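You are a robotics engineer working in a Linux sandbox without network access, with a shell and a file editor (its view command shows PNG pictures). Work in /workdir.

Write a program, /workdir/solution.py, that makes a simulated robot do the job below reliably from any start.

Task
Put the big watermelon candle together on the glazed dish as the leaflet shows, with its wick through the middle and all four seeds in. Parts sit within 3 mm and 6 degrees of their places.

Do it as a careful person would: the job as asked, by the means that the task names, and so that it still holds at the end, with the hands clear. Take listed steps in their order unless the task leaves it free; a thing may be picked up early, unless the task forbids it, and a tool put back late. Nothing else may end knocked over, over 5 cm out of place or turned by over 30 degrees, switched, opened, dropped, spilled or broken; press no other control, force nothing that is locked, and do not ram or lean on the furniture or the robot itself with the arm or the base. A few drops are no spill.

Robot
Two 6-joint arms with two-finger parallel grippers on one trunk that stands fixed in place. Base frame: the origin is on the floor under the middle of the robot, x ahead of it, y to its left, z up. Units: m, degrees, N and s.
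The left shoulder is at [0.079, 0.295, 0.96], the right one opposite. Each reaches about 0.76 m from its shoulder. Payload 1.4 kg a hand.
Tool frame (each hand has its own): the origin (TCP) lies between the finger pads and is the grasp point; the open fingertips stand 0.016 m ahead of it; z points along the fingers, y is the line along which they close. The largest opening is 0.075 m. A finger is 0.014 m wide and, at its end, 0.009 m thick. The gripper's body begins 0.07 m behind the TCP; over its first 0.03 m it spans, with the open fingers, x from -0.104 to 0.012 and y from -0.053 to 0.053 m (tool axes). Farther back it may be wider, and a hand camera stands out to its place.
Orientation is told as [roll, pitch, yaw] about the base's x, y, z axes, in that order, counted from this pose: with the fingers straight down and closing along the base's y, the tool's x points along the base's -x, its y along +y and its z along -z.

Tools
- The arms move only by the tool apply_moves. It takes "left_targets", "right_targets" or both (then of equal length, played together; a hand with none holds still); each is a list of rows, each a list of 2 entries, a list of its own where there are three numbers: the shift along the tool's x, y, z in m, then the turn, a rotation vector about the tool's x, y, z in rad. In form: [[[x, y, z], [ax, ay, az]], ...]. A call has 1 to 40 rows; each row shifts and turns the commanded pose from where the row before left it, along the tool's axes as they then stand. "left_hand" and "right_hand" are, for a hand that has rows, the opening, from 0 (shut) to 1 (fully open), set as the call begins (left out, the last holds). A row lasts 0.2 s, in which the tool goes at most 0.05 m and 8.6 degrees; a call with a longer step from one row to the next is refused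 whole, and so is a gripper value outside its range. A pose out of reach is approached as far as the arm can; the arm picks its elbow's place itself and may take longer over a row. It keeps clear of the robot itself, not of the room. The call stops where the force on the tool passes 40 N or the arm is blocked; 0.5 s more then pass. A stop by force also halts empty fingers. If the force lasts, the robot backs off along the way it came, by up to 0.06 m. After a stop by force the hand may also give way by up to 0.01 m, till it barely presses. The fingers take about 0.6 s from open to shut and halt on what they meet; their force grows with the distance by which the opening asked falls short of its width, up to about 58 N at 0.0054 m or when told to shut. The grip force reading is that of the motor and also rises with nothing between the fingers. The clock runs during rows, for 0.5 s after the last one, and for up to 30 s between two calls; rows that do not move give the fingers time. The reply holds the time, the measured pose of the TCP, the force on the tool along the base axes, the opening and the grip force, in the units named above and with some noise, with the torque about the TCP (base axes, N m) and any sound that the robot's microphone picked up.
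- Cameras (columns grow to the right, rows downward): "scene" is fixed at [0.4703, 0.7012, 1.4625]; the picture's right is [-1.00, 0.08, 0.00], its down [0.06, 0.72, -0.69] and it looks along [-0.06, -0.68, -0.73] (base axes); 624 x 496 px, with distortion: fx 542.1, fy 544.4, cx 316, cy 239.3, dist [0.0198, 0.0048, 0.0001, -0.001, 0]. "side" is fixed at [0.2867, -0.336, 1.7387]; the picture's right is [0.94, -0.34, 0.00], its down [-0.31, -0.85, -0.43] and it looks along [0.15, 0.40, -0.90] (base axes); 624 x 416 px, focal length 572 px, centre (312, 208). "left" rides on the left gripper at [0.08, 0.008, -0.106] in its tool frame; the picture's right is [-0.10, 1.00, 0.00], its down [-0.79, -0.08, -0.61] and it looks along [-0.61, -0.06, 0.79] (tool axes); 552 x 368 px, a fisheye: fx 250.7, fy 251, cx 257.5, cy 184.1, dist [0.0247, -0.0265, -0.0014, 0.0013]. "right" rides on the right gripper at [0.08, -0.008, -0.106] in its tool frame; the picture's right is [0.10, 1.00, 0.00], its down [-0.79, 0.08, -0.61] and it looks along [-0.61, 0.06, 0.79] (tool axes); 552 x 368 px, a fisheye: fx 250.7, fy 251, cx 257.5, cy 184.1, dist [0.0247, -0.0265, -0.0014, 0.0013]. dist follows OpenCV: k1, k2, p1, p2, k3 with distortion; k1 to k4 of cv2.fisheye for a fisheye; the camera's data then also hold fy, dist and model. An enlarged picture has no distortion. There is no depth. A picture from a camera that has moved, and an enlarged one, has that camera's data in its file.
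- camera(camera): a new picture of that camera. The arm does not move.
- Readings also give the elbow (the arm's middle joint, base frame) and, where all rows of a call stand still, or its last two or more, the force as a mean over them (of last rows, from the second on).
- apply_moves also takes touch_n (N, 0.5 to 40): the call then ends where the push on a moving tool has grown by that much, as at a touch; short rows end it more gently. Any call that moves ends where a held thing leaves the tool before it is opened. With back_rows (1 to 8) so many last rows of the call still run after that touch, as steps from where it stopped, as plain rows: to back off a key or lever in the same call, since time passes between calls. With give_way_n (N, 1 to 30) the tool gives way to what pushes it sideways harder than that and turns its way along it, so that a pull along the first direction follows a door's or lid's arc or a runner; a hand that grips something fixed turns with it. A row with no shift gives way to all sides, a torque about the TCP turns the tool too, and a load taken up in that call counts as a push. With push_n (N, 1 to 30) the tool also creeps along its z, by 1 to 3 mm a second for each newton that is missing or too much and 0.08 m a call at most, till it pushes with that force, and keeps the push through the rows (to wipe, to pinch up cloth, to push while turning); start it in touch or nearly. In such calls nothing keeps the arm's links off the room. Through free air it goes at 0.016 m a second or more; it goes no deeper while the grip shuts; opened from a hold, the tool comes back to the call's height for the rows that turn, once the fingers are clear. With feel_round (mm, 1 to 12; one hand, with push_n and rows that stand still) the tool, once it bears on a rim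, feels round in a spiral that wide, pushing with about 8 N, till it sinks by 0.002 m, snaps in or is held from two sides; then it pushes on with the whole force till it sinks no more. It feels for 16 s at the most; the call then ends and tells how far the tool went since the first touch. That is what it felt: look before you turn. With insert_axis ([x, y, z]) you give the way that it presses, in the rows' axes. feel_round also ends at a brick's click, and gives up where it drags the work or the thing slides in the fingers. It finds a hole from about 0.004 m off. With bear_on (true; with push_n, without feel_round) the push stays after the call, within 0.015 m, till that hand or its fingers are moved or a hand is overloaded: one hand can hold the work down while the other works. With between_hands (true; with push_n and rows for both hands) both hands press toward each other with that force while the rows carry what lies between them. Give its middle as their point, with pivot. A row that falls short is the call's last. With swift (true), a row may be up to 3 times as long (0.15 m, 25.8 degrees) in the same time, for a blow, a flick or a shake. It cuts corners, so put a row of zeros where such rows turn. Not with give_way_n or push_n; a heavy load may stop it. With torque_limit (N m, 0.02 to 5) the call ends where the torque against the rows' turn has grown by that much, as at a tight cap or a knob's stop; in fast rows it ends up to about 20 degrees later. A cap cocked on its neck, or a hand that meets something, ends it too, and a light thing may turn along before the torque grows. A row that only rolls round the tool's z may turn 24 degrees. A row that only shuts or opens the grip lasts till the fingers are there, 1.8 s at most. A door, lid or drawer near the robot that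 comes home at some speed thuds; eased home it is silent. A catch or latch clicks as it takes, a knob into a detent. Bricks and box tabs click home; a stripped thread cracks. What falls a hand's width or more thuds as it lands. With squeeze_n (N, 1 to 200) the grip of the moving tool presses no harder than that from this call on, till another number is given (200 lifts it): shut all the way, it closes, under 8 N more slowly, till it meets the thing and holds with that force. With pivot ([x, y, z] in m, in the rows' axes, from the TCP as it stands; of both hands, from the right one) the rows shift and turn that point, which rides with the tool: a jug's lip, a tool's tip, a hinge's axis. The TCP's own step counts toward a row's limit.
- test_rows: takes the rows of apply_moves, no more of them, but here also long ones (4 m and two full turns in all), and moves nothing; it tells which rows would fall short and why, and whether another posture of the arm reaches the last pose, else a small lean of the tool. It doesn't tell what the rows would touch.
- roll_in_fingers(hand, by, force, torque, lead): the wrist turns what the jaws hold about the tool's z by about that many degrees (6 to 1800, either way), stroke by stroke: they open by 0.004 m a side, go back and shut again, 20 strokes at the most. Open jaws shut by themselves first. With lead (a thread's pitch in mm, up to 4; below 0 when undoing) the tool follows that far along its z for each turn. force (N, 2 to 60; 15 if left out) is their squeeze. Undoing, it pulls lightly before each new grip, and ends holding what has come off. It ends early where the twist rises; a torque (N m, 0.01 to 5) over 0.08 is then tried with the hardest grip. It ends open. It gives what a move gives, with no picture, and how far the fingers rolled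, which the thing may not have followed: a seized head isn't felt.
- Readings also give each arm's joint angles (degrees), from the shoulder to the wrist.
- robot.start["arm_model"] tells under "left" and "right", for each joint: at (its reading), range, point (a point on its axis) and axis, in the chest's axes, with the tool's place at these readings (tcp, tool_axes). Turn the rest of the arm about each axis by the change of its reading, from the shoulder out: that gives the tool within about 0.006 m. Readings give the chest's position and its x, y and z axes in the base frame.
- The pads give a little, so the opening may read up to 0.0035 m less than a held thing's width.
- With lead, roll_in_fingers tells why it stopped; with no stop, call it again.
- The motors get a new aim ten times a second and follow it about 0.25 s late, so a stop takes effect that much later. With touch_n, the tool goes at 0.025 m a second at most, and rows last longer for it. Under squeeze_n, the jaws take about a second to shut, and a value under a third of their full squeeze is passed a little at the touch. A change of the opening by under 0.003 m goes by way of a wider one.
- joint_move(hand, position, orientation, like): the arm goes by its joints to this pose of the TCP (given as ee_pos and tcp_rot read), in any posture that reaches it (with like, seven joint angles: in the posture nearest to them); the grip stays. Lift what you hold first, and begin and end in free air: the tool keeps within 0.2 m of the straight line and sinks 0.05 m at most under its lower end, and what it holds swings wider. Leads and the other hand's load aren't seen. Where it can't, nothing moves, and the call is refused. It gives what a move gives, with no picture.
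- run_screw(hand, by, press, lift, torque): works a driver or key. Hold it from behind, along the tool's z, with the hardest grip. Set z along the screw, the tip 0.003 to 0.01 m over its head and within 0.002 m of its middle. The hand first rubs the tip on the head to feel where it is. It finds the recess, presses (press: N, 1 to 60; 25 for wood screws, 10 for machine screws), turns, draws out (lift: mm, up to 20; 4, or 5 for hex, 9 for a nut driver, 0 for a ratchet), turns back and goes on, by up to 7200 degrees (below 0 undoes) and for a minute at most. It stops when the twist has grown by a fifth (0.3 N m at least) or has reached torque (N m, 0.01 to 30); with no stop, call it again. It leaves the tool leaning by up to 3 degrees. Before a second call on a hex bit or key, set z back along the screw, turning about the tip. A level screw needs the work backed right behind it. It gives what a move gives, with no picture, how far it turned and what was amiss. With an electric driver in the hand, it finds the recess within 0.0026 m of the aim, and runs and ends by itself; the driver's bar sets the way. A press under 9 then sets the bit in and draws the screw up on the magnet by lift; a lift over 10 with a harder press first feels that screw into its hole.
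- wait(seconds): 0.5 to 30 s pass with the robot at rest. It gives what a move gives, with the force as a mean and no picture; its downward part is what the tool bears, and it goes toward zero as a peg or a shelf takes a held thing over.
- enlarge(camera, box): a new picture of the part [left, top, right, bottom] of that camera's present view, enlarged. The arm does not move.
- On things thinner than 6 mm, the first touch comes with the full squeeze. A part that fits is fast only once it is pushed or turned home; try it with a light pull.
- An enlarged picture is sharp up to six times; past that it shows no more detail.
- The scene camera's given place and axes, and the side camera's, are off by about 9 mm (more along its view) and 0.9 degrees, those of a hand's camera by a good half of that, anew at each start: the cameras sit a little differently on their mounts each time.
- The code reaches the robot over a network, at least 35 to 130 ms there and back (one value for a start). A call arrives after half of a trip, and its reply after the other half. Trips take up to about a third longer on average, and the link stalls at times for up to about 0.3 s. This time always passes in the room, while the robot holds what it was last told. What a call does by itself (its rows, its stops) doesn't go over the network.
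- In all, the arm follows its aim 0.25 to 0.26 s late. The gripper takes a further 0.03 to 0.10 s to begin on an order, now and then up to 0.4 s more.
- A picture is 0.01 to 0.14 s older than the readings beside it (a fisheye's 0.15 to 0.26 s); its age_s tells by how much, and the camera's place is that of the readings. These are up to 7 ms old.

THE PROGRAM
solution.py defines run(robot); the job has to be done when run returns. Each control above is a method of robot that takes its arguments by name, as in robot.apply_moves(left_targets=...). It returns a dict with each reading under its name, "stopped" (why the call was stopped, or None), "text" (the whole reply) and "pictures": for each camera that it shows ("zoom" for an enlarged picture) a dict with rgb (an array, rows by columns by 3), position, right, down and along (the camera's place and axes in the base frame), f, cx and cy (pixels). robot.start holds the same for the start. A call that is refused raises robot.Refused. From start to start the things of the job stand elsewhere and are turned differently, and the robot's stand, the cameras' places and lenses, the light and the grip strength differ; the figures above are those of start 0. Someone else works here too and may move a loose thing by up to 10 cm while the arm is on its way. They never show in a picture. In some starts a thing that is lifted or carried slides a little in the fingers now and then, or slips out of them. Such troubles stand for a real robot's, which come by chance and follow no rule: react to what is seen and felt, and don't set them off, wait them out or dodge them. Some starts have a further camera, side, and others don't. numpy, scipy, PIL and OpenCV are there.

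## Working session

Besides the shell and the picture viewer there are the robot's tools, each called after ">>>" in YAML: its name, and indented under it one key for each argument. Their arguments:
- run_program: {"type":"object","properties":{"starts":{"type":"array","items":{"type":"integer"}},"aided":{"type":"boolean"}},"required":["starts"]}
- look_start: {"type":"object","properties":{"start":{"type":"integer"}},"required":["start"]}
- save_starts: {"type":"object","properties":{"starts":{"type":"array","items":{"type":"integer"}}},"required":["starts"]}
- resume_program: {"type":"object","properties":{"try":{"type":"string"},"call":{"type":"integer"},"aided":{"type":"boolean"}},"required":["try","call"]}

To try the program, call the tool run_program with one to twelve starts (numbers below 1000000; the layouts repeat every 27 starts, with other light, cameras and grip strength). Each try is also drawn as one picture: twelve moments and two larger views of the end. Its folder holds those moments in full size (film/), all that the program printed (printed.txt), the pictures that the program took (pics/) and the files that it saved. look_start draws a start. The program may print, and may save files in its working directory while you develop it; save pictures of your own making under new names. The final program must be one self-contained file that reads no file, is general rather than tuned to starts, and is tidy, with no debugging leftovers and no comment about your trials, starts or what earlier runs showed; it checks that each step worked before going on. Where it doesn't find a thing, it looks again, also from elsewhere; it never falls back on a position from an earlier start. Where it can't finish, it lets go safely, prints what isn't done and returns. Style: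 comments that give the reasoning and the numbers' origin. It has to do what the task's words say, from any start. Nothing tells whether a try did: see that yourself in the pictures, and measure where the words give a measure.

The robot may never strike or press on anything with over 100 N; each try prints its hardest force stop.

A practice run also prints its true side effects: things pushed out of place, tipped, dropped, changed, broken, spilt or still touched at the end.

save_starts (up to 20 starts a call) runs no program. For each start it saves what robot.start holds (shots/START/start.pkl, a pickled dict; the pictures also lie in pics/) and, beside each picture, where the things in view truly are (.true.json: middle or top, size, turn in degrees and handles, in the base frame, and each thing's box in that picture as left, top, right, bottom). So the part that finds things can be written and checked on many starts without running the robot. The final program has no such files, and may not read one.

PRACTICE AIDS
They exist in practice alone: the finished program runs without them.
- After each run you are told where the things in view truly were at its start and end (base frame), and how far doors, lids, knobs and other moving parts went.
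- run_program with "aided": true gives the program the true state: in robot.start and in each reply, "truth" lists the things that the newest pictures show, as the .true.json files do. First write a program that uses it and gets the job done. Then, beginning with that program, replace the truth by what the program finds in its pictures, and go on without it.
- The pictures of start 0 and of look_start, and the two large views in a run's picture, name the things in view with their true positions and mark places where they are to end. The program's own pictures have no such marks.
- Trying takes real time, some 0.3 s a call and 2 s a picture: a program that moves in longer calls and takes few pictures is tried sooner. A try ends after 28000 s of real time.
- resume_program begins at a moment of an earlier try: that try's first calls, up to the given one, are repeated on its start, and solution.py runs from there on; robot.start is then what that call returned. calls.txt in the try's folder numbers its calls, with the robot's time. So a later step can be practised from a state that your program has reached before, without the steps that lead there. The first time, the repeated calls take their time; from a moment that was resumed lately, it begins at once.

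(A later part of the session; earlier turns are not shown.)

```bash
cd /workdir && cat src/h_eyes.py src/c_shapes.py
```

```text
# ---------------------------------------------------------------------------------------------
# Measuring with the hands' cameras
# ---------------------------------------------------------------------------------------------

def covariance_along(frame, spread):
    turn = np.kron(np.eye(2), frame[:3, :3])
    return turn @ np.diag(np.square(spread)) @ turn.T


class Eyes:
    def __init__(self, room):
        self.room = room

    # Calibration

    def find_mount(self, arm):
        """The open fingers show how the camera sits on the hand."""
        tips = np.vstack([FINGER_LINE * [1, side, 1] + [0, side * MAX_OPENING / 2, 0]
                          for side in (1, -1)])[[1, 4, 7, 9, 12, 15]]
        picture = arm.zoom(carry(arm.tool, tips), 8 * MM, masked=False)
        picture.pose = arm.calibration.mount
        fit = Fit([picture], finger_edges, np.eye(4), spread_of(4, 4, 0.4), 12 * MM)
        if fit.support > 0.6:
            arm.calibration.mount = inverse(fit.pose) @ arm.calibration.mount
        return fit.support > 0.6

    def find_grey(self, arm, picture):
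        """Takes the board's colour as the measure for this camera's colours."""
        pixels = picture.pixels(level_grid((-0.12, 0.12), (-0.3, 0.3), 0, 0.01) + self.room.board)
        grey = np.median(sample(picture.colours, pixels[picture.sees(pixels)]), 0)
        arm.grey, picture.colours = arm.grey * grey, picture.colours / grey.astype(np.float32)

    def take_bearings(self, arm, picture, links):
        """Finds the camera from the landmarks in a wide picture, and calibrates the arm by it."""
        room, calibration = self.room, arm.calibration
        picture.pose = calibration.tool(links) @ calibration.mount
        doubt = calibration.doubt(links)
        # The landmarks are moved in place of the camera, in a frame that has it at its origin.
        frame = shift(*picture.eye)

        def edges(eye):
            return [edge.moved(inverse(frame) @ pose)
                    for pose, edges_of in ((room.dish.pose, DISH.edges), (shift(*room.board), board_edges))
                    for edge in edges_of(carry(inverse(pose) @ frame, eye))]

        guesses = [frame]
        if not calibration.sights:
            # Readings may be off by 6 degrees. Start from the likeliest pose that brings the dish
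            # to where it is seen, and from others along the three ways that then stay most open.
            dish = spot_dish(picture)
            if dish is None:
                return False
            known, seen = room.dish.middle - picture.eye, unit(dish - picture.eye)
            across = np.linalg.svd(seen[None])[2][1:]
            slopes = np.hstack([across, np.cross(known, across)])
            gain = doubt @ slopes.T @ np.linalg.inv(slopes @ doubt @ slopes.T + np.eye(2) * 1e-5)
            likeliest = -gain @ across @ known
            variances, ways = np.linalg.eigh((doubt - gain @ slopes @ doubt)[3:, 3:])
            guesses = [nudged(frame, likeliest)] + [
                nudged(frame, likeliest + side * np.append(np.cross(known, turn), turn))
                for turn in (ways * np.sqrt(variances)).T for side in (1.4, -1.4)]
        # Three standard deviations of the camera's turn, at the usual 0.3 m, and some more.
        reach = min(0.03, 0.9 * math.sqrt(np.trace(doubt[3:, 3:])) + 3 * MM)
        view = picture.without([part.solid for part in room.parts if part is not room.dish])
        fit = max((Fit([view], edges, guess, doubt, reach) for guess in guesses), key=support_of)
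        if fit.seen < 40 or fit.support < (0.6 if calibration.sights else 0.7):
            return False
        picture.pose = frame @ inverse(fit.pose) @ picture.pose
        calibration.add(links, picture.pose, fit.information)
        return True

    def find_leaflet(self, pictures):
        """Where its foot runs decides how near to it a part can be taken."""
        room = self.room
        nearest = sorted(pictures, key=lambda picture: length(picture.eye - room.leaflet[:3, 3]))
        fit = Fit([self.unhidden(picture, room.dish) for picture in nearest[:8]], leaflet_edges,
                  room.leaflet, np.array([12 * MM] + [1e-5] * 4 + [2 * DEG]), 22 * MM)
        # If it is not made out, it is taken to be as near as it may be.
        room.leaflet = fit.pose if fit.support > 0.5 else shift(x=-0.02) @ room.leaflet

    # Parts

    def unhidden(self, picture, part):
        """The picture without the things that may stand in front of this part."""
        dish = self.room.dish
        solids = self.room.board_before(part.middle, picture.eye) if part.pose[2, 3] < BOARD_TOP else []
        for other in self.room.parts:
            if other is part or other.lost or part.is_in(other):
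                continue
            if (other is dish or part.shape is WICK) and other.is_under(part):
                continue
            solid = other.solid
            if other.base is not None:  # only what stands out of its base
                solid[:, 2] = np.maximum(solid[:, 2], other.base.top)
            nearer = length(other.middle - picture.eye) < length(part.middle - picture.eye)
            if (part is dish or solid[:, 2].min() > part.middle[2]
                    or nearer and other.top > part.pose[2, 3] + 8 * MM):
                solids.append(solid)
        return picture.without(solids)

    def share_in_view(self, part, camera):
        """About how much of a part's height a camera sees over the board's edge."""
        solid, eye = part.solid, camera[:3, 3]
        crossing = solid + (eye - solid) * np.maximum(0, BOARD_TOP - solid[:, 2:]) / (eye[2] - solid[:, 2:])
        return 1 - np.mean((solid[:, 2] < BOARD_TOP - 1 * MM) & (self.room.level_at(crossing) == BOARD_TOP))

    def fit(self, part, picture, spread, reach, guess=None):
        """Fits a part to a picture, starting from where it is believed to be."""
        shape, guess = part.shape, part.pose if guess is None else guess
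        cover = -math.inf  # the height up to which it is sunk in something
        bowls = []
        if shape is WICK:
            cover = max([other.top for other in self.room.round_about(part, HEART)], default=cover)
            bowls = self.room.round_about(part, PITH)
        elif part.base is not None:
            cover = part.base.top
        elif shape is SEED and is_upright(guess) and self.room.off_rack(guess[:3, 3]) < 0:
            cover = BOARD_TOP + RACK_SOLID[:, 2].max()

        def in_sight(points):
            free = points[:, 2] > cover + 1.5 * MM
            for bowl in bowls:  # what is down in it is seen only through its mouth
                depth = np.maximum(0, bowl.top - points[:, 2:])
                crossing = points + (picture.eye - points) * depth / (picture.eye[2] - points[:, 2:])
                free &= (depth[:, 0] == 0) | (length(crossing[:, :2] - bowl.pose[:2, 3]) < PITH.hollow - 1.5 * MM)
            return free

        def edges(eye):
            found = shape.edges(eye) + (shape.pocket_edges() if part.pockets_known else [])
            found = [edge.only(in_sight(carry(guess, edge.points))) for edge in found]
            return [edge for edge in found if len(edge.points)]

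        return Fit([self.unhidden(picture, part)], edges, guess, spread, reach)

    def fit_again(self, part, picture, spread, reach):
        """The same with further tries from nearby, in case it catches on a shadow's edge."""
        fit = self.fit(part, picture, spread, reach)
        for x, y in ((0, 0), (1, 0), (0, 1), (-1, 0), (0, -1)):
            if fit.support < 0.72:
                guess = shift(x * reach / 3, y * reach / 3) @ part.pose
                fit = max(fit, self.fit(part, picture, spread, reach / 2, guess), key=support_of)
        return fit

    @staticmethod
    def at_rest(part, across, turn=6.0):
        """How far a part that stands or lies may be from where it is believed to be."""
        upright = is_upright(part.pose)
        if upright and part.shape.is_round and not part.pockets_known:
            turn = 0.01  # nothing shows it
        return np.append(spread_of(across, 0.6, 0.5 if upright else 1.2)[:5], turn * DEG)

    def _guesses(self, part, eye):
        """The ways in which a spotted part may stand or lie; the usual ones come first."""
        shape, place = part.shape, part.middle
        if shape is WICK and not is_upright(part.pose):
            return [[part.pose @ shift(z=along * MM) for along in (0, -5, 5)]]
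        # Near the board's edge it may be on the other level, along the same line of sight.
        level = place[2] = self.room.level_at(place)
        other = place + (eye - part.middle) * (TABLE_TOP + BOARD_TOP - 2 * level) / (eye - part.middle)[2]
        places = [place] + [other] * int(self.room.can_stand_at(other, 6 * MM))
        turns = [spin("z", heading) for heading in HEADINGS[::2]]
        attitudes = [turns[:1 if shape.is_round else None]] + [
            [turn @ attitude for turn in turns] for attitude in shape.fallen]
        return [[standing_at(place, turn, shape) for place in places for turn in each]
                for each in attitudes]

    def _best_guess(self, part, picture):
        for hole in self.room.board + RACK_HOLES:
            if part.shape is SEED and length((hole - part.middle)[:2]) < 0.011:
                # A wider search would catch on the dark hole's outline.
                part.pose = shift(*hole) @ spin("z", math.pi)
                return self.fit_again(part, picture, self.at_rest(part, 1.5, 3), 2.5 * MM)
        fits = []
        for rank, guesses in enumerate(self._guesses(part, picture.eye)):
            for part.pose in guesses:
                fit = self.fit(part, picture, self.at_rest(part, 8, 15),
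                               min(0.025, 3 * MM + 0.4 * part.shape.radius))
                part.pose = fit.pose
                grounded = self.room.can_stand_at(np.append(part.middle[:2], part.solid[:, 2].min()), 3 * MM)
                fit.support = (fit.seen >= 30) * fit.support - 0.04 * min(rank, 2) - 0.1 * (not grounded)
                fits.append(fit)
            if max(map(support_of, fits)) > 0.85:
                break
        return max(fits, key=support_of)

    def recognise(self, part, picture):
        """Tells whether a spotted part is there, and measures how it stands or lies."""
        shape, spotted = part.shape, part.pose
        part.pockets_known = False
        best = self._best_guess(part, picture)
        if 0.3 < best.support < 0.93:  # from a truer place, a guess that was lost may do better
            part.pose = best.pose
            best = max(best, self._best_guess(part, picture), key=support_of)
        part.pose = best.pose
        found = best.support > 0.68 and not any(
            other is not part and other.checked and not other.lost and other.shape is shape
            and length(other.middle - part.middle) < 6 * MM for other in self.room.parts)
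        if found and shape is SEED:  # the rack's holes have its outline, but are twice as light
            inside = picture.silhouette(part.solid) > self.unhidden(picture, part).hidden
            found = np.percentile(picture.colours[inside, 1], 70) < 0.7
        if found and shape is SEED and not is_upright(part.pose) and part.pose[0, 2] > 0:
            # Its ends are alike, and a hand best stands it up by the one toward the robot.
            part.pose = part.pose @ shift(z=shape.height) @ spin("x", math.pi)
        if found and shape is HEART and is_upright(part.pose):
            self.find_pockets(part, picture)
        part.pose, part.checked = part.pose if found else spotted, found
        return found

    def find_pockets(self, heart, picture):
        """Turns the heart's pose so that its four pockets lie where the picture is darkest."""
        picture = self.unhidden(picture, heart)
        points = np.stack([circle(radius * MM, HEART.height) for radius in (17, 19, 21, 23)])
        pixels = picture.pixels(carry(heart.pose, points))
        red, seen = sample(picture.colours, pixels)[..., 0], picture.sees(pixels)
        if seen.mean() > 0.5:
            waves = np.exp(4j * np.arctan2(points[..., 1], points[..., 0]))[seen]
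            heart.pose = heart.pose @ spin("z", np.angle(np.sum((red[seen].mean() - red[seen]) * waves)) / 4)
            heart.pockets_known = True

    @staticmethod
    def seed_shift(seed, picture):
        """How far a seed held by its flats is seen from where it is believed to be, or None.

        The fingers hide its sides, so only its ends are looked for, along its middle line. That
        gives the shift across the line of sight.
        """
        ray, across = unit(seed.middle - picture.eye), seed.pose[:3, 1]
        way = unit(np.cross(across, ray))
        way *= -np.sign(way @ picture.pose[:3, 1])  # from its cap toward its foot
        line = carry(seed.pose, SEED.solid * [1, 0, 1]) - picture.eye
        line = line / (line @ ray)[:, None] * length(seed.middle - picture.eye)
        cap, foot = line[(line @ way).argmin()], line[(line @ way).argmax()]
        size = round(length(foot - cap) / (0.1 * MM))  # the line is sampled each 0.1 mm
        points = picture.eye + cap + np.outer(np.arange(-80, size + 95) / size, foot - cap)
        # The darkest of some parallel lines finds its thin tip.
        pixels = picture.pixels(points + np.outer(np.linspace(-0.8, 0.8, 5) * MM, across)[:, None])
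        colours = sample(picture.colours, pixels) + 0.1
        light = np.log(colours.max(-1).min(0))
        black = (tone(colours - 0.1, "dark") * (1 - ramp(colours.max(-1) / colours.min(-1), 1.5, 2.2))).max(0)

        def mean(values, first, count):
            sums = np.cumsum(values)
            return (sums[first + count] - sums[first]) / count

        # It is glossy: seen from its tip, its foot mirrors the ground, so only the cap's end tells.
        # Seen from behind, the cap may mirror the lamp, but the rest is black, unlike the pocket.
        caps = np.arange(10, 155)
        score = mean(light, caps - 8, 8) - mean(light, caps, 8)
        if ray @ seed.pose[:3, 0] > 0:
            score = (np.minimum(score, 0.5) + mean(black, caps + size - 25, 25)
                     - mean(black, caps + size, 15) + 2 * (mean(black, caps, size) - 0.8))
        shifts = (caps - 79.5) * 0.1 * MM
        best = (score - 0.2 * ramp(np.abs(shifts), 1.2 * MM, 2 * MM)).argmax()  # mostly it stays
        return shifts[best] * way if score[best] > 0.3 else None

    def seated_fit(self, part, picture):
        """Where a picture shows the part resting flat on its base, or None if it does not."""
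        base, dish, seat = part.base, self.room.dish, inverse(part.base.pose) @ part.pose
        # The dish tells the camera's pose, so that all in the candle is measured against it.
        fit = self.fit(dish, picture, self.at_rest(dish, 2), 3 * MM)
        if fit.support > 0.55:
            picture.pose = dish.pose @ inverse(fit.pose) @ picture.pose
        flat = np.array([1, 1, 0.3, 0.3, 0.3, 1])
        if base is not dish:
            fit = self.fit(base, picture, self.at_rest(base, 2) * flat, 3 * MM)
            if fit.support > 0.55:
                base.pose = fit.pose
        part.pose = base.pose @ seat
        fit = self.fit(part, picture, self.at_rest(part, 2, 4) * flat, 4 * MM)
        # The wick's place shows only by its disc, unless it stands in the heart's hole.
        enough = 75 if part.shape is WICK and not self.room.round_about(part, HEART) else 8
        return fit if fit.support > 0.65 and fit.seen >= enough else None

    def is_gone(self, part, picture):
        """Whether a wide picture has a good view of a standing part's place, and shows it empty."""
        mark, place = MARKS[part.shape][0], part.pose[:3, 3]
        picture = self.unhidden(picture, part)
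        half, ray = mark.beside[-1][1] * MM + 0.004, part.middle - picture.eye
        grid = level_grid((-half, half), (-half, half), mark.height * MM, half / 20) + place
        if (not is_upright(part.pose) or length(ray) > 0.33 or ray[2] > -0.7 * length(ray)
                or picture.sees(picture.pixels(grid)).mean() < 0.75):
            return False
        return votes([picture], mark, grid)[16:25, 16:25].max() < 0.1


# ---------------------------------------------------------------------------------------------
# Shapes. Sizes were measured on enlarged pictures; tables are in millimetres.
# ---------------------------------------------------------------------------------------------

TABLE_TOP, BOARD_TOP = 0.730, 0.739
# The following are counted from the middle of the board's top; the board is square to the robot.
BOARD_HALF = np.array([0.155, 0.350])
DISH_ON_BOARD = np.array([-0.050, 0.0, 0.0])
RACK_SOLID = box((-0.066, -0.034), (-0.307, -0.127), (0.0, 0.005))
RACK_HOLES = box((-0.050,), (-0.150, -0.195, -0.240, -0.285), (0.0,))  # tips toward the robot
TABLE_NEAR, TABLE_RIGHT, TABLE_LEFT = -0.183, -0.610, 0.415  # a wall stands at the right end
LEAFLET_FOOT, LEAFLET_HALF, LEAFLET_SLOPE = 0.195, 0.28, 60 * DEG  # the half includes its play
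LEAFLET_LIP = 0.010  # its face would meet the table so far in front of where the wood is seen to end

# One finger's outline as the hand's camera sees it (tool axes, y from the pad outward): down its
# back to the tip, across the tip, and up the front edge of the pad.
FINGER_LINE = np.array([[5.9, 19.9, -40.1], [6.0, 8.2, -12.5], [5.8, 7.6, -9.9], [5.7, 3.0, 15.8],
                        [6.2, 1.9, 16.0], [5.3, 0, 16.1], [-6.2, 0, 15.9], [-29.7, 0, -15.2]]) * MM
# Cuts through a finger from the tip up: z, its front and back x, and its thickness.
FINGER_CUTS = np.array([[16.1, -6.2, 6.1, 3.0], [-11, -26.5, 6.1, 7.8], [-35, -54, 6.3, 18.4],
                        [-52, -102, 6.4, 26], [-66, -102, 6.5, 32]]) * MM
FINGER_TIP, TIP_HALF_WIDTH = 16 * MM, 6.2 * MM
TIPS = (0, 0, FINGER_TIP)
GRIPPER_BODY = box((-0.104, 0.012), (-0.053, 0.053), (-0.100, -0.070))


def finger_edges(eye):
    """The edges of the fully open fingers."""
    edges = []
    for side in (1, -1):
        line = (FINGER_LINE + [0, MAX_OPENING / 2, 0]) * [1, side, 1]
        inside = np.array([0.006, side * MAX_OPENING / 2, -0.02])
        edges.append(Edge(line[:6], inside - [0, side * 2 * MM, 0], "dark", 0.7 * MM, False))
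        edges.append(Edge(line[5:], inside + [0, side * 10 * MM, 0], "dark", 1.5 * MM, False))
    return edges


def gripper_solids(opening):
    """Convex pieces of the gripper that stand in the camera's view."""
    cuts = [box((front, back), (opening / 2, opening / 2 + thick), (z,))
            for z, front, back, thick in FINGER_CUTS]
    return [GRIPPER_BODY] + [np.vstack(cuts[i:i + 2]) * [1, side, 1]
                             for i in range(len(cuts) - 1) for side in (1, -1)]


def gripper_balls(opening):
    """Balls that cover the gripper, its camera and the wrist: middles and radii."""
    finger = [(x, thick, z, thick) for z, thick, xs in (
        (13.5, 2.5, (-5, 0, 5)), (6, 4, (-10, -3, 3)), (-8, 6, (-20, -9, 2)),
        (-20, 8, (-30, -16, -1)), (-33, 11, (-46, -25, -3)), (-46, 13, (-62, -32, -5)),
        (-59, 15, (-92, -75, -40, -6))) for x in xs]
    finger = np.array(finger) * MM + [0, opening / 2, 0, 0]
    body = [(x, y, -86, 25) for x in (-88, -60, -32, -4) for y in (-38, 0, 38)]
    body += [(87, 0, -118, 28), (40, 0, -115, 25), (-44, 0, -130, 48), (-44, 0, -185, 55)]
    balls = np.vstack([finger, finger * [1, -1, 1, 1], np.array(body) * MM])
    return balls[:, :3], balls[:, 3]


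def lathe(profile):
    return np.vstack([circle(radius * MM, height * MM) for height, radius in profile])


def ring(radius, height, material, spacing=2.5 * MM):
    return Edge(circle(radius * MM, height * MM), [0, 0, height * MM], material, spacing)


class Shape:
    """A part's form in its own frame, whose origin is the middle of its underside.

    The fingertips reach 'depth' under its top: a little less than it will stand out of the
    candle, so that they stay clear when it goes in. 'seat' is the height of its underside in
    the part that it goes on.
    """

    is_round = True
    lean = 0.0
    fallen = ()  # the attitudes in which it can lie on its side

    def __init__(self, name, material, solid, depth=0.0, seat=0.0):
        self.name, self.material, self.solid = name, material, solid
        self.depth, self.seat = depth * MM, seat * MM
        self.height, self.radius = solid[:, 2].max(), length(solid[:, :2]).max()
        self.middle = np.array([0, 0, self.height / 2])

    def edges(self, eye):
        return [outline(self.solid, eye, self.material, self.radius / 14)]

    def grips(self, closing):
        """Where fingers that close along this way across the axis hold it, and how wide it is."""
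        return [(np.zeros(3), 2 * self.radius)]

    def lying_tilt(self, pose):
        """The tilt at which it is laid down after it was found fallen at the pose."""
        return tilt_of(pose)


class Shell(Shape):
    """A bowl too wide for the gripper, so it is held by the rim.

    Where the wall slopes inside, the bowl droops till that side lies nearly flat on the pad. So
    the fingers lean as much from the start.
    """

    def __init__(self, name, material, profile, hollow, lean, depth, seat):
        super().__init__(name, material, lathe(profile), depth, seat)
        self.hollow = hollow * MM  # the inner radius where the fingertip bears on the wall
        self.lean = lean * DEG

    def grips(self, closing):
        return [(side * closing * (self.radius + self.hollow) / 2, self.radius - self.hollow)
                for side in (1, -1)]


class Pith(Shell):
    fallen = (spin("y", 72.6 * DEG),)  # on its cone

    def edges(self, eye):
        """Its flank is nearly as grey as the board, so the edges of its rim are used as well."""
        if eye[2] < self.height + 0.01:
            return super().edges(eye)
        near_rim = ring(35.5, 48, "pale")
        near_rim.only(np.sum(near_rim.outward * unit(eye - near_rim.points), 1) > 0.2)
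        return super().edges(eye) + [near_rim, ring(30.7, 48, "pale").around_hollow()]


def mirrored(half, height):
    """A closed outline from the corners on its +y side."""
    half = np.array([(x, y, height) for x, y in half])
    return np.vstack([half, half[::-1] * [1, -1, 1]]) * MM


class Heart(Shape):
    POCKET = mirrored([(9.7, 1.6), (19.7, 5.4), (23.8, 5.4), (27.0, 2.2)], 53.5)
    POCKET_RADIUS = 18.35 * MM
    fallen = (spin("y", 74.7 * DEG),)  # on its cone

    def pocket_edges(self):
        return [Edge(self.POCKET, self.POCKET.mean(0), "lit red", 1.5 * MM).around_hollow()
                .moved(spin("z", k * math.pi / 2)) for k in range(4)]


class Wick(Shape):
    STICK, DISC = 1.25 * MM, 9 * MM  # radii

    def edges(self, eye):
        stick = outline(lathe([(8, 1.25), (68, 1.25)]), eye, "pale", 2 * MM)
        return [ring(8.8, 0.6, "pale", 1.2 * MM), stick.only(stick.points[:, 2] > 0.012)]

    def grips(self, closing):
        return [(np.zeros(3), 2 * self.STICK)]

    def lying_tilt(self, pose):
        return math.pi / 2 + math.asin((self.DISC - self.STICK) / self.height)


class Seed(Shape):
    """A drop-shaped prism; x points to its tip, and it has two parallel flats behind its middle."""

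    is_round = False
    FLATS = np.array([-2.8 * MM, 0, 0])
    # On a long flank, a flat, a bevel or its end, by the bearings of these faces.
    fallen = tuple(spin("y", 90 * DEG) @ spin("z", -face * DEG) for face in (69.4, 90, 135, 180))

    def edges(self, eye):
        """Seen from its tip, the glossy flanks mirror the ground: only its cap and tip are dark."""
        view = unit(eye - self.middle)
        pieces = [self.solid]
        if view[0] > 0.2 and 0.36 * view[0] + 0.93 * abs(view[1]) < 0.33:  # along a flank's normal
            pieces = [self.solid[self.solid[:, 2] > 14 * MM], self.solid[self.solid[:, 0] > 6 * MM]]
        return [outline(points, eye, "dark", 0.5 * MM) for points in pieces]

    def grips(self, closing):
        across = self.solid @ closing
        middle = self.FLATS if abs(closing[1]) > 0.95 else closing * (across.max() + across.min()) / 2
        return [(middle, np.ptp(across))]


SEED_FLANK = np.array([(7.0, 0.56), (-1.6, 3.95), (-5.05, 3.95), (-7.3, 1.6)])
SEED_FACE = 0.78 * SEED_FLANK  # inside the chamfer

DISH = Shape("dish", "teal", lathe([(1, 60), (19.5, 78), (21, 75)]))
RIND = Shell("rind", "green", [(0, 28.2), (4, 31.5), (8, 35.4), (13, 38.4), (18, 40.7), (24, 43),
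                               (30, 44), (36, 45), (43, 45), (44, 44)], 35.8, 12, 7, 9.5)
PITH = Pith("pith", "pale", [(0, 25.3), (35.7, 36.5), (47, 36.5), (48, 35.7)], 30.4, 0, 8, 7.0)
WICK = Wick("wick", "pale", lathe([(0, 9), (0.6, 9), (68, 1.25)]), 14, 6.0)
HEART = Heart("heart", "red", lathe([(0, 19.2), (34, 28.5), (52.6, 28.5), (53.5, 27.7)]), 9.5, 6.5)
SEED = Seed("seed", "dark", np.vstack([mirrored(SEED_FACE, 0), mirrored(SEED_FLANK, 1.4),
                                       mirrored(SEED_FLANK, 14.6), mirrored(SEED_FACE, 16)]), 9.5, 47.0)


def leaflet_edges(eye):
    """Where the table's wood ends at the leaflet's foot."""
    return [Edge([[0, -0.15, 0], [0, 0.15, 0]], [-1.0, 0, 0], "wood", 5 * MM, False)]


def board_edges(eye):
    """The landmarks for the calibration: the board's rim and the rack on it."""
    edges = []
    half = BOARD_HALF - 0.5 * MM  # the top edge is eased
    for axis, side in itertools.product((0, 1), (1, -1)):
        ends = np.zeros((2, 3))
        ends[:, axis] = side * half[axis]
        ends[:, 1 - axis] = np.array([1, -1]) * (half[1 - axis] - 0.02)  # short of the corners
        edges.append(Edge(ends, np.zeros(3), "grey", 7 * MM, False))
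    return edges + [outline(RACK_SOLID, eye, "wood", 8 * MM)]
```

```bash
cd /workdir && cp -r src src_v025b && cat dev/hooks.py dev/lib.py dev/ed.py dev/cl.sh dev/m.py && sh dev/build.sh run_dev.py
```

```text
# ---- development hooks ----
import pickle, time, sys, traceback
np.set_printoptions(precision=1, suppress=True, linewidth=200)
FITS = []; CALLS = [0]; TRUTH = {}
class Spy:
    def __init__(s, r): SPY.append(s); s.r = r; s.start = r.start; s.Refused = r.Refused; s.log = open("calls.log", "w")
    def __getattr__(s, name):
        def f(**kw):
            CALLS[0] += 1; out = getattr(s.r, name)(**kw)
            if out.get("truth") and out.get("pictures"): TRUTH["now"] = out["truth"]; TRUTH.setdefault("all", []).extend(out["truth"])
            h = "left" if "left_targets" in kw else "right"
            s.log.write(f"{CALLS[0]} {name} {sys._getframe(1).f_code.co_name}<{'<'.join(x.name for x in traceback.extract_stack()[-3:-8:-1])} " + (f"{h} n={len(kw[h + '_targets'])} t={out['time']} p={out[h + '_ee_pos']} F={out[h + '_force']} w={out[h + '_gripper_width']} g={out[h + '_grip_force']} {out['stopped'] or ''} {out.get('sound') or out.get('sounds') or ''}" if name == "apply_moves" else "") + "\n"); s.log.flush()
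            return out
        return f
def overlay(pic, items, text):
    im = np.clip(pic.colours[..., ::-1] * 125, 0, 255).astype(np.uint8).copy()
    im[(cv2.dilate(pic.hidden, np.ones((3, 3))) > 0) & (pic.hidden == 0)] = (0, 200, 200)
    for edges, pose, col in items:
        for e in edges(carry(inverse(pose), pic.eye)):
            if len(e.points):
                uv = pic.pixels(carry(pose, e.points))
                for u in uv[pic.sees(uv)]: im[max(0, int(u[1] - .5)):int(u[1] + 1.5), max(0, int(u[0] - .5)):int(u[0] + 1.5)] = col
    cv2.putText(im, text, (4, 16), 0, .5, (0, 0, 0), 3); cv2.putText(im, text, (4, 16), 0, .5, (255, 255, 255), 1); return im
_fit_init = Fit.__init__
FL = open("fits.log", "w")
def _spy_fit(self, pictures, edges, guess, spread, reach):
    _fit_init(self, pictures, edges, guess, spread, reach)
    st = [x.name for x in traceback.extract_stack()[-2:-8:-1] if x.name != "fit_again"]; fr = sys._getframe(1).f_locals; name = fr["shape"].name if "shape" in fr else ""
    FITS.append(1); tag = f"{CALLS[0]:04d}_{len(FITS):04d}_{name}_{st[1]}"
    FL.write(f"{tag} {st[2]} sup {self.support:.2f} n {self.seen} moved {gap(guess, self.pose) / spread_of(1, 1, 1)} at {self.pose[:3, 3] / MM}\n"); FL.flush()
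    if name and not QUIET[0] and st[1] != "_best_guess":
        cv2.imwrite(f"fit_{tag}.jpg", overlay(pictures[-1], [(edges, guess, (255, 200, 0)), (edges, self.pose, (255, 0, 255))], f"{tag} {self.support:.2f}"))
        pickle.dump(dict(pics=[pack(p) for p in pictures], guess=guess, spread=spread, reach=reach, pose=self.pose, name=name, truth=TRUTH.get("now")), open(f"fit_{tag}.pkl", "wb"))
QUIET = [False]
def pack(p): return dict(p.__dict__, colours=cv2.imencode(".png", np.clip(p.colours * 100 + .5, 0, 255).astype(np.uint8))[1], hidden=cv2.imencode(".png", p.hidden)[1], burnt=cv2.imencode(".png", p.burnt)[1])
Fit.__init__ = _spy_fit
_recognise = Eyes.recognise
def _spy_recognise(self, part, picture):
    guess = part.pose; ok = _recognise(self, part, picture); tag = f"{CALLS[0]:04d}_{len(FITS):04d}_{part.shape.name}_recognise"
    cv2.imwrite(f"fit_{tag}.jpg", overlay(picture, [(part.shape.edges, guess, (255, 200, 0)), (part.shape.edges, part.pose, (255, 0, 255))], f"{tag} {ok} {tilt_of(part.pose) / DEG:.0f}"))
    pickle.dump(dict(pics=[pack(picture)], guess=guess, pose=part.pose, name=part.shape.name, truth=TRUTH.get("now"), ok=ok), open(f"fit_{tag}.pkl", "wb")); return ok
Eyes.recognise = _spy_recognise
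_seed_shift = Eyes.seed_shift
def _spy_shift(seed, picture):
    d = _seed_shift(seed, picture); tag = f"{CALLS[0]:04d}_{len(FITS):04d}_seed_shift"; pose = seed.pose if d is None else shift(*d) @ seed.pose
    text = "none" if d is None else f"{-np.sign(d[2]) * length(d) / MM:.1f}"; FL.write(f"{tag} {text}\n")
    cv2.imwrite(f"fit_{tag}.jpg", overlay(picture, [(SEED.edges, seed.pose, (255, 200, 0)), (SEED.edges, pose, (255, 0, 255))], f"{tag} {text}"))
    pickle.dump(dict(pics=[pack(picture)], guess=seed.pose, pose=pose, name="seed", truth=TRUTH.get("now")), open(f"fit_{tag}.pkl", "wb")); return d
Eyes.seed_shift = staticmethod(_spy_shift)
_land = Arm._land
LANDS = []
def _spy_land(self, commands, start, end, learning):
    q0, leads = self.q, self.leads.copy(); _land(self, commands, start, end, learning)
    LANDS.append(dict(call=CALLS[0], hand=self.hand, q0=q0, start=start, end=end, q=self.q, leads=leads, learning=max(learning), held=self.held and self.held.shape.name))
    SPY[0].log.write("     turn " + " ".join(f"{a / DEG:5.1f}" for a in end - start) + " miss " + " ".join(f"{a / DEG:5.2f}" for a in self.q - end) + f" mm {gap(tool_at(self.hand, end), tool_at(self.hand, self.q))[:3] / MM}\n")
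Arm._land = _spy_land
SPY = []
def guarded(f):
    def run(robot):
        try: f(robot)
        except Exception as e:
            print("EXC", repr(e), "at call", CALLS[0], "<".join(f"{x.name}:{x.lineno}" for x in traceback.extract_tb(e.__traceback__)[::-1][:6]))
        pickle.dump(LANDS, open("lands.pkl", "wb"))
    return run
import io
class _P(pickle.Pickler):
    def persistent_id(s, o):
        if isinstance(o, Spy): return "robot"
        if isinstance(o, (Shape, type)):
            for k, v in globals().items():
                if v is o and k[0] != "_" and (isinstance(o, Shape) or o.__module__ == Shape.__module__): return k
class _U(pickle.Unpickler):
    def persistent_load(s, k): return SPY[0] if k == "robot" else globals()[k]
def checkpoint(job, tag=""):
    with open(f"ck_{CALLS[0]:04d}{tag}.pkl", "wb") as f: _P(f).dump((job, CALLS[0], TRUTH.get("now")))
def restore(path):
    job, CALLS[0], TRUTH["now"] = _U(open(path, "rb")).load(); return job
import glob,pickle,sys
for f in sorted(glob.glob('/workdir/src/[a-y]_*.py')): exec(compile(open(f).read(),f,'exec'))
from plot import grid,panel
from truth import truth
np.set_printoptions(precision=2,suppress=True,linewidth=200)
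U6=np.array([MM]*3+[DEG]*3)
def show(pic,items=(),k=1.0,text='',gain=110,mask=True):
    im=np.clip(pic.colours[...,::-1]*gain,0,255).astype(np.uint8).copy()
    if mask: im[(cv2.dilate(pic.hidden,np.ones((3,3)))>0)&(pic.hidden==0)]=(0,255,255)
    im=cv2.resize(im,None,fx=k,fy=k,interpolation=cv2.INTER_CUBIC if k>1 else cv2.INTER_AREA)
    for edges,pose in items:
        for e in edges(carry(inverse(pose),pic.eye)):
            uv=pic.pixels(carry(pose,e.points))
            if len(uv):
                for u in uv[pic.sees(uv)]*k: im[max(0,int(u[1]-.5)):int(u[1]+1.5),max(0,int(u[0]-.5)):int(u[0]+1.5)]=(255,0,255)
    cv2.putText(im,text,(4,14),0,.45,(255,255,255),1); return im
def unpack(d):
    p=Picture.__new__(Picture); p.__dict__.update(d); p.colours=cv2.imdecode(d['colours'],-1).astype(np.float32)/100; p.hidden=cv2.imdecode(d['hidden'],-1); g=p.colours[...,1]; p.burnt=cv2.imdecode(d['burnt'],-1) if 'burnt' in d else (g>.96*g.max()).astype(np.uint8); return p
def pack(p): return dict(p.__dict__, colours=cv2.imencode(".png", np.clip(p.colours * 100 + .5, 0, 255).astype(np.uint8))[1], hidden=cv2.imencode(".png", p.hidden)[1], burnt=cv2.imencode(".png", p.burnt)[1])
SH={'rind':RIND,'pith':PITH,'heart':HEART,'wick':WICK,'seed':SEED,'dish':DISH}
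def load_survey(f):
    S=pickle.load(open(f,'rb')); T=list({(t['name'],tuple(t['centre'])):t for t in S['truth']}.values())
    d=S['board']+DISH_ON_BOARD-[t['centre'] for t in T if 'dish' in t['name']][0]; d[2]=0
    return [unpack(p) for p in S['pics']],Room(S['board']),T,d
def load_fit(f):
    F=pickle.load(open(f,'rb')); F['pics']=[unpack(p) for p in F['pics']]; return F
def load_ck(f):
    class U(pickle.Unpickler):
        def persistent_load(s,k): return None if k=='robot' else globals()[k]
    return U(open(f,'rb')).load()
def agree(pic,edges,pose,k=1.5,text='',gain=130):
    """green: agreeing, red: not, with the found place in blue"""
    im=show(pic,(),k,text,gain); scale=pic.scale_at(pose[:3,3]); px=max(2.5,.55*MM*scale)
    for e in edges(carry(inverse(pose),pic.eye)):
        if not len(e.points): continue
        pts,n,pl,fd=find_edges(pic,pose,e,px); uv=pic.pixels(carry(pose,pts))
        for u,nn,p,f in zip(uv,n,pl,fd):
            ok=f and abs((p-u)@nn)<.48*px
            cv2.circle(im,tuple((u*k).astype(int).tolist()),1,(0,255,0) if ok else (0,0,255),-1)
            if f and not ok: cv2.circle(im,tuple((p*k).astype(int).tolist()),1,(255,0,0),-1)
    return im
def sub(f,*pairs):
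    f='/workdir/src/'+f if '/' not in f else f
    s=open(f).read()
    for a,b in zip(pairs[::2],pairs[1::2]):
        assert a in s,(f,a); s=s.replace(a,b)
    open(f,'w').write(s)
def between(f,a,b,new):
    f='/workdir/src/'+f if '/' not in f else f
    s=open(f).read(); i=s.index(a); j=s.index(b,i) if b else len(s); open(f,'w').write(s[:i]+new+s[j:])
# cl.sh from to : short call log
awk -v a=$1 -v b=$2 '/^[0-9]/{n=$1} n>=a && n<=b' calls.log | sed -E 's/apply_moves _call<(_command<_land<_spy_land<)?//; s/<(mount|run|<module>)[^ ]*//; s/ t=[0-9.]+//; s/, /,/g; s/ +/ /g' | cut -c1-${3:-130}
import sys,glob,cv2
from plot import grid
cols=int(sys.argv[1]); k=float(sys.argv[2]); fs=[f for a in sys.argv[3:] for f in sorted(glob.glob(a))]
grid([cv2.resize(cv2.imread(f),None,fx=k,fy=k,interpolation=cv2.INTER_AREA) for f in fs],cols,'/tmp/m.png')
2569 solution.py
```

>>> run_program:
  starts: [22,0,2,4]
  aided: true

```text
start 22: the program ran to its end; ended at 1331 s after 511 calls; force stops 0; side effects: none; picture: runs/026_start22/film.png
truly, at the start (base frame, m): wax rind shell middle [0.577, 0.239, 0.761], turned 126.0 degrees; wax pith shell middle [0.39, 0.292, 0.763], turned 95.0 degrees; short wick middle [0.67, 0.081, 0.773], turned -11.0 degrees; wax melon heart middle [0.519, -0.397, 0.757], turned -137.0 degrees; wax seed middle [0.704, 0.147, 0.733], turned 91.0 degrees; wax seed middle [0.395, -0.088, 0.747], turned 117.0 degrees; wax seed middle [0.417, -0.148, 0.747], turned 145.0 degrees; wax seed middle [0.599, -0.282, 0.747], turned 71.0 degrees; glazed candle dish middle [0.485, 0.03, 0.749], turned -90.0 degrees; melon board middle [0.535, 0.03, 0.737], turned -90.0 degrees
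truly, at the end (base frame, m): wax rind shell middle [0.486, 0.031, 0.771], turned 128.0 degrees; wax pith shell middle [0.487, 0.032, 0.78], turned 155.0 degrees; short wick middle [0.486, 0.031, 0.796], turned -18.0 degrees; wax melon heart middle [0.486, 0.031, 0.789], turned -95.0 degrees; wax seed middle [0.497, 0.017, 0.817], turned -49.0 degrees; wax seed middle [0.474, 0.046, 0.817], turned 131.0 degrees; wax seed middle [0.471, 0.019, 0.817], turned -136.0 degrees; wax seed middle [0.499, 0.043, 0.817], turned 42.0 degrees
151 the heart is not where it was seen
325 the seed is not where it was seen
340 the fingers have no room round the seed as it is now seen
357 the fingers shut to 0.2 mm on the seed
380 the fingers shut to 7.2 mm on the seed
425 the right arm does not come to its aim
444 the fingers shut to 7.2 mm on the seed
510 left: []

start 0: the program ran to its end; ended at 1021 s after 418 calls; force stops 0; side effects: none; picture: runs/026_start0/film.png
truly, at the start (base frame, m): wax rind shell middle [0.479, 0.235, 0.761], turned 13.0 degrees; wax pith shell middle [0.459, 0.373, 0.763], turned 87.0 degrees; short wick middle [0.399, 0.259, 0.773], turned -52.0 degrees; wax melon heart middle [0.67, -0.149, 0.766], turned 8.0 degrees; wax seed middle [0.611, -0.022, 0.747], turned 136.0 degrees; wax seed middle [0.544, -0.143, 0.747], turned 47.0 degrees; wax seed middle [0.529, -0.176, 0.747], turned -54.0 degrees; wax seed middle [0.553, -0.221, 0.747], turned -162.0 degrees; glazed candle dish middle [0.485, 0.08, 0.749], turned -90.0 degrees; melon board middle [0.535, 0.08, 0.737], turned -90.0 degrees
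truly, at the end (base frame, m): wax rind shell middle [0.487, 0.079, 0.771], turned -76.0 degrees; wax pith shell middle [0.488, 0.08, 0.78], turned 119.0 degrees; short wick middle [0.488, 0.08, 0.796], turned 14.0 degrees; wax melon heart middle [0.488, 0.08, 0.789], turned 14.0 degrees; wax seed middle [0.503, 0.071, 0.817], turned -31.0 degrees; wax seed middle [0.497, 0.096, 0.817], turned 61.0 degrees; wax seed middle [0.472, 0.09, 0.817], turned 149.0 degrees; wax seed middle [0.479, 0.064, 0.817], turned -122.0 degrees; glazed candle dish middle [0.485, 0.08, 0.749], turned -90.0 degrees
153 the heart is not where it was seen
417 left: []
418 TRUE rind 2.2 z0 t0 | pith 3.0 z0 t0 | wick 3.0 z0 t0 | heart 3.0 z0 t0 | seed 2.3 z0 t0 y0 | seed 2.6 z0 t0 y2 | seed 2.8 z0 t0 y0 | seed 3.5 z0 t0 y-1

start 2: the program ran to its end; ended at 1070 s after 400 calls; force stops 0; side effects: none; picture: runs/026_start2/film.png
truly, at the start (base frame, m): wax rind shell middle [0.603, 0.164, 0.761], turned 162.0 degrees; wax pith shell middle [0.443, 0.241, 0.763], turned -171.0 degrees; short wick middle [0.512, 0.04, 0.773], turned -111.0 degrees; wax melon heart middle [0.631, -0.139, 0.766], turned 7.0 degrees; wax seed middle [0.512, 0.107, 0.747], turned -100.0 degrees; wax seed middle [0.545, -0.268, 0.747], turned -75.0 degrees; wax seed middle [0.552, -0.3, 0.747], turned -41.0 degrees; wax seed middle [0.646, -0.332, 0.747], turned -105.0 degrees; glazed candle dish middle [0.485, -0.07, 0.749], turned -90.0 degrees; melon board middle [0.535, -0.07, 0.737], turned -90.0 degrees
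truly, at the end (base frame, m): wax rind shell middle [0.517, -0.095, 0.771], turned 156.0 degrees; wax pith shell middle [0.426, 0.058, 0.763], turned -136.0 degrees; short wick middle [0.512, 0.04, 0.773], turned -111.0 degrees; wax melon heart middle [0.631, -0.139, 0.766], turned 7.0 degrees; wax seed middle [0.512, 0.107, 0.747], turned -100.0 degrees; wax seed middle [0.545, -0.268, 0.747], turned -75.0 degrees; wax seed middle [0.552, -0.3, 0.747], turned -41.0 degrees; wax seed middle [0.646, -0.332, 0.747], turned -105.0 degrees
97 the left arm does not come to its aim
116 the left arm does not come to its aim
136 the left arm does not come to its aim
154 the left arm does not come to its aim
173 the left arm does not come to its aim
208 the left arm does not follow its command
228 not in place: rind
398 GIVE UP the rind is not to be found
399 left: ['rind', 'pith', 'wick', 'heart', 'seed', 'seed', 'seed', 'seed']

start 4: the program ran to its end; ended at 727 s after 310 calls; force stops 0; side effects: none; picture: runs/026_start4/film.png
truly, at the start (base frame, m): wax rind shell middle [0.539, 0.325, 0.761], turned -54.0 degrees; wax pith shell middle [0.368, 0.327, 0.763], turned 36.0 degrees; short wick middle [0.323, 0.229, 0.773], turned 36.0 degrees; wax melon heart middle [0.543, 0.181, 0.766], turned 119.0 degrees; wax seed middle [0.564, 0.116, 0.747], turned -78.0 degrees; wax seed middle [0.5, -0.028, 0.747], turned -173.0 degrees; wax seed middle [0.332, -0.149, 0.747], turned -127.0 degrees; wax seed middle [0.419, -0.217, 0.747], turned 6.0 degrees; glazed candle dish middle [0.385, 0.08, 0.749], turned -90.0 degrees; melon board middle [0.435, 0.08, 0.737], turned -90.0 degrees
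truly, at the end (base frame, m): wax rind shell middle [0.385, 0.079, 0.771], turned -56.0 degrees; wax pith shell middle [0.385, 0.078, 0.78], turned 37.0 degrees; short wick middle [0.385, 0.077, 0.796], turned 27.0 degrees; wax melon heart middle [0.385, 0.077, 0.789], turned -76.0 degrees; wax seed middle [0.394, 0.093, 0.817], turned 59.0 degrees; wax seed middle [0.376, 0.062, 0.817], turned -120.0 degrees; wax seed middle [0.401, 0.068, 0.817], turned -32.0 degrees; wax seed middle [0.369, 0.086, 0.817], turned 149.0 degrees; glazed candle dish middle [0.385, 0.08, 0.749], turned -90.0 degrees; melon board middle [0.435, 0.08, 0.737], turned -90.0 degrees
260 the seed is not where it was seen
309 left: []
310 TRUE rind 1.0 z0 t0 | pith 2.0 z0 t0 | wick 3.0 z0 t0 | heart 3.0 z0 t0 | seed 2.8 z0 t0 y0 | seed 2.3 z0 t0 y1 | seed 2.6 z0 t0 y-1 | seed 3.5 z0 t0 y0
```

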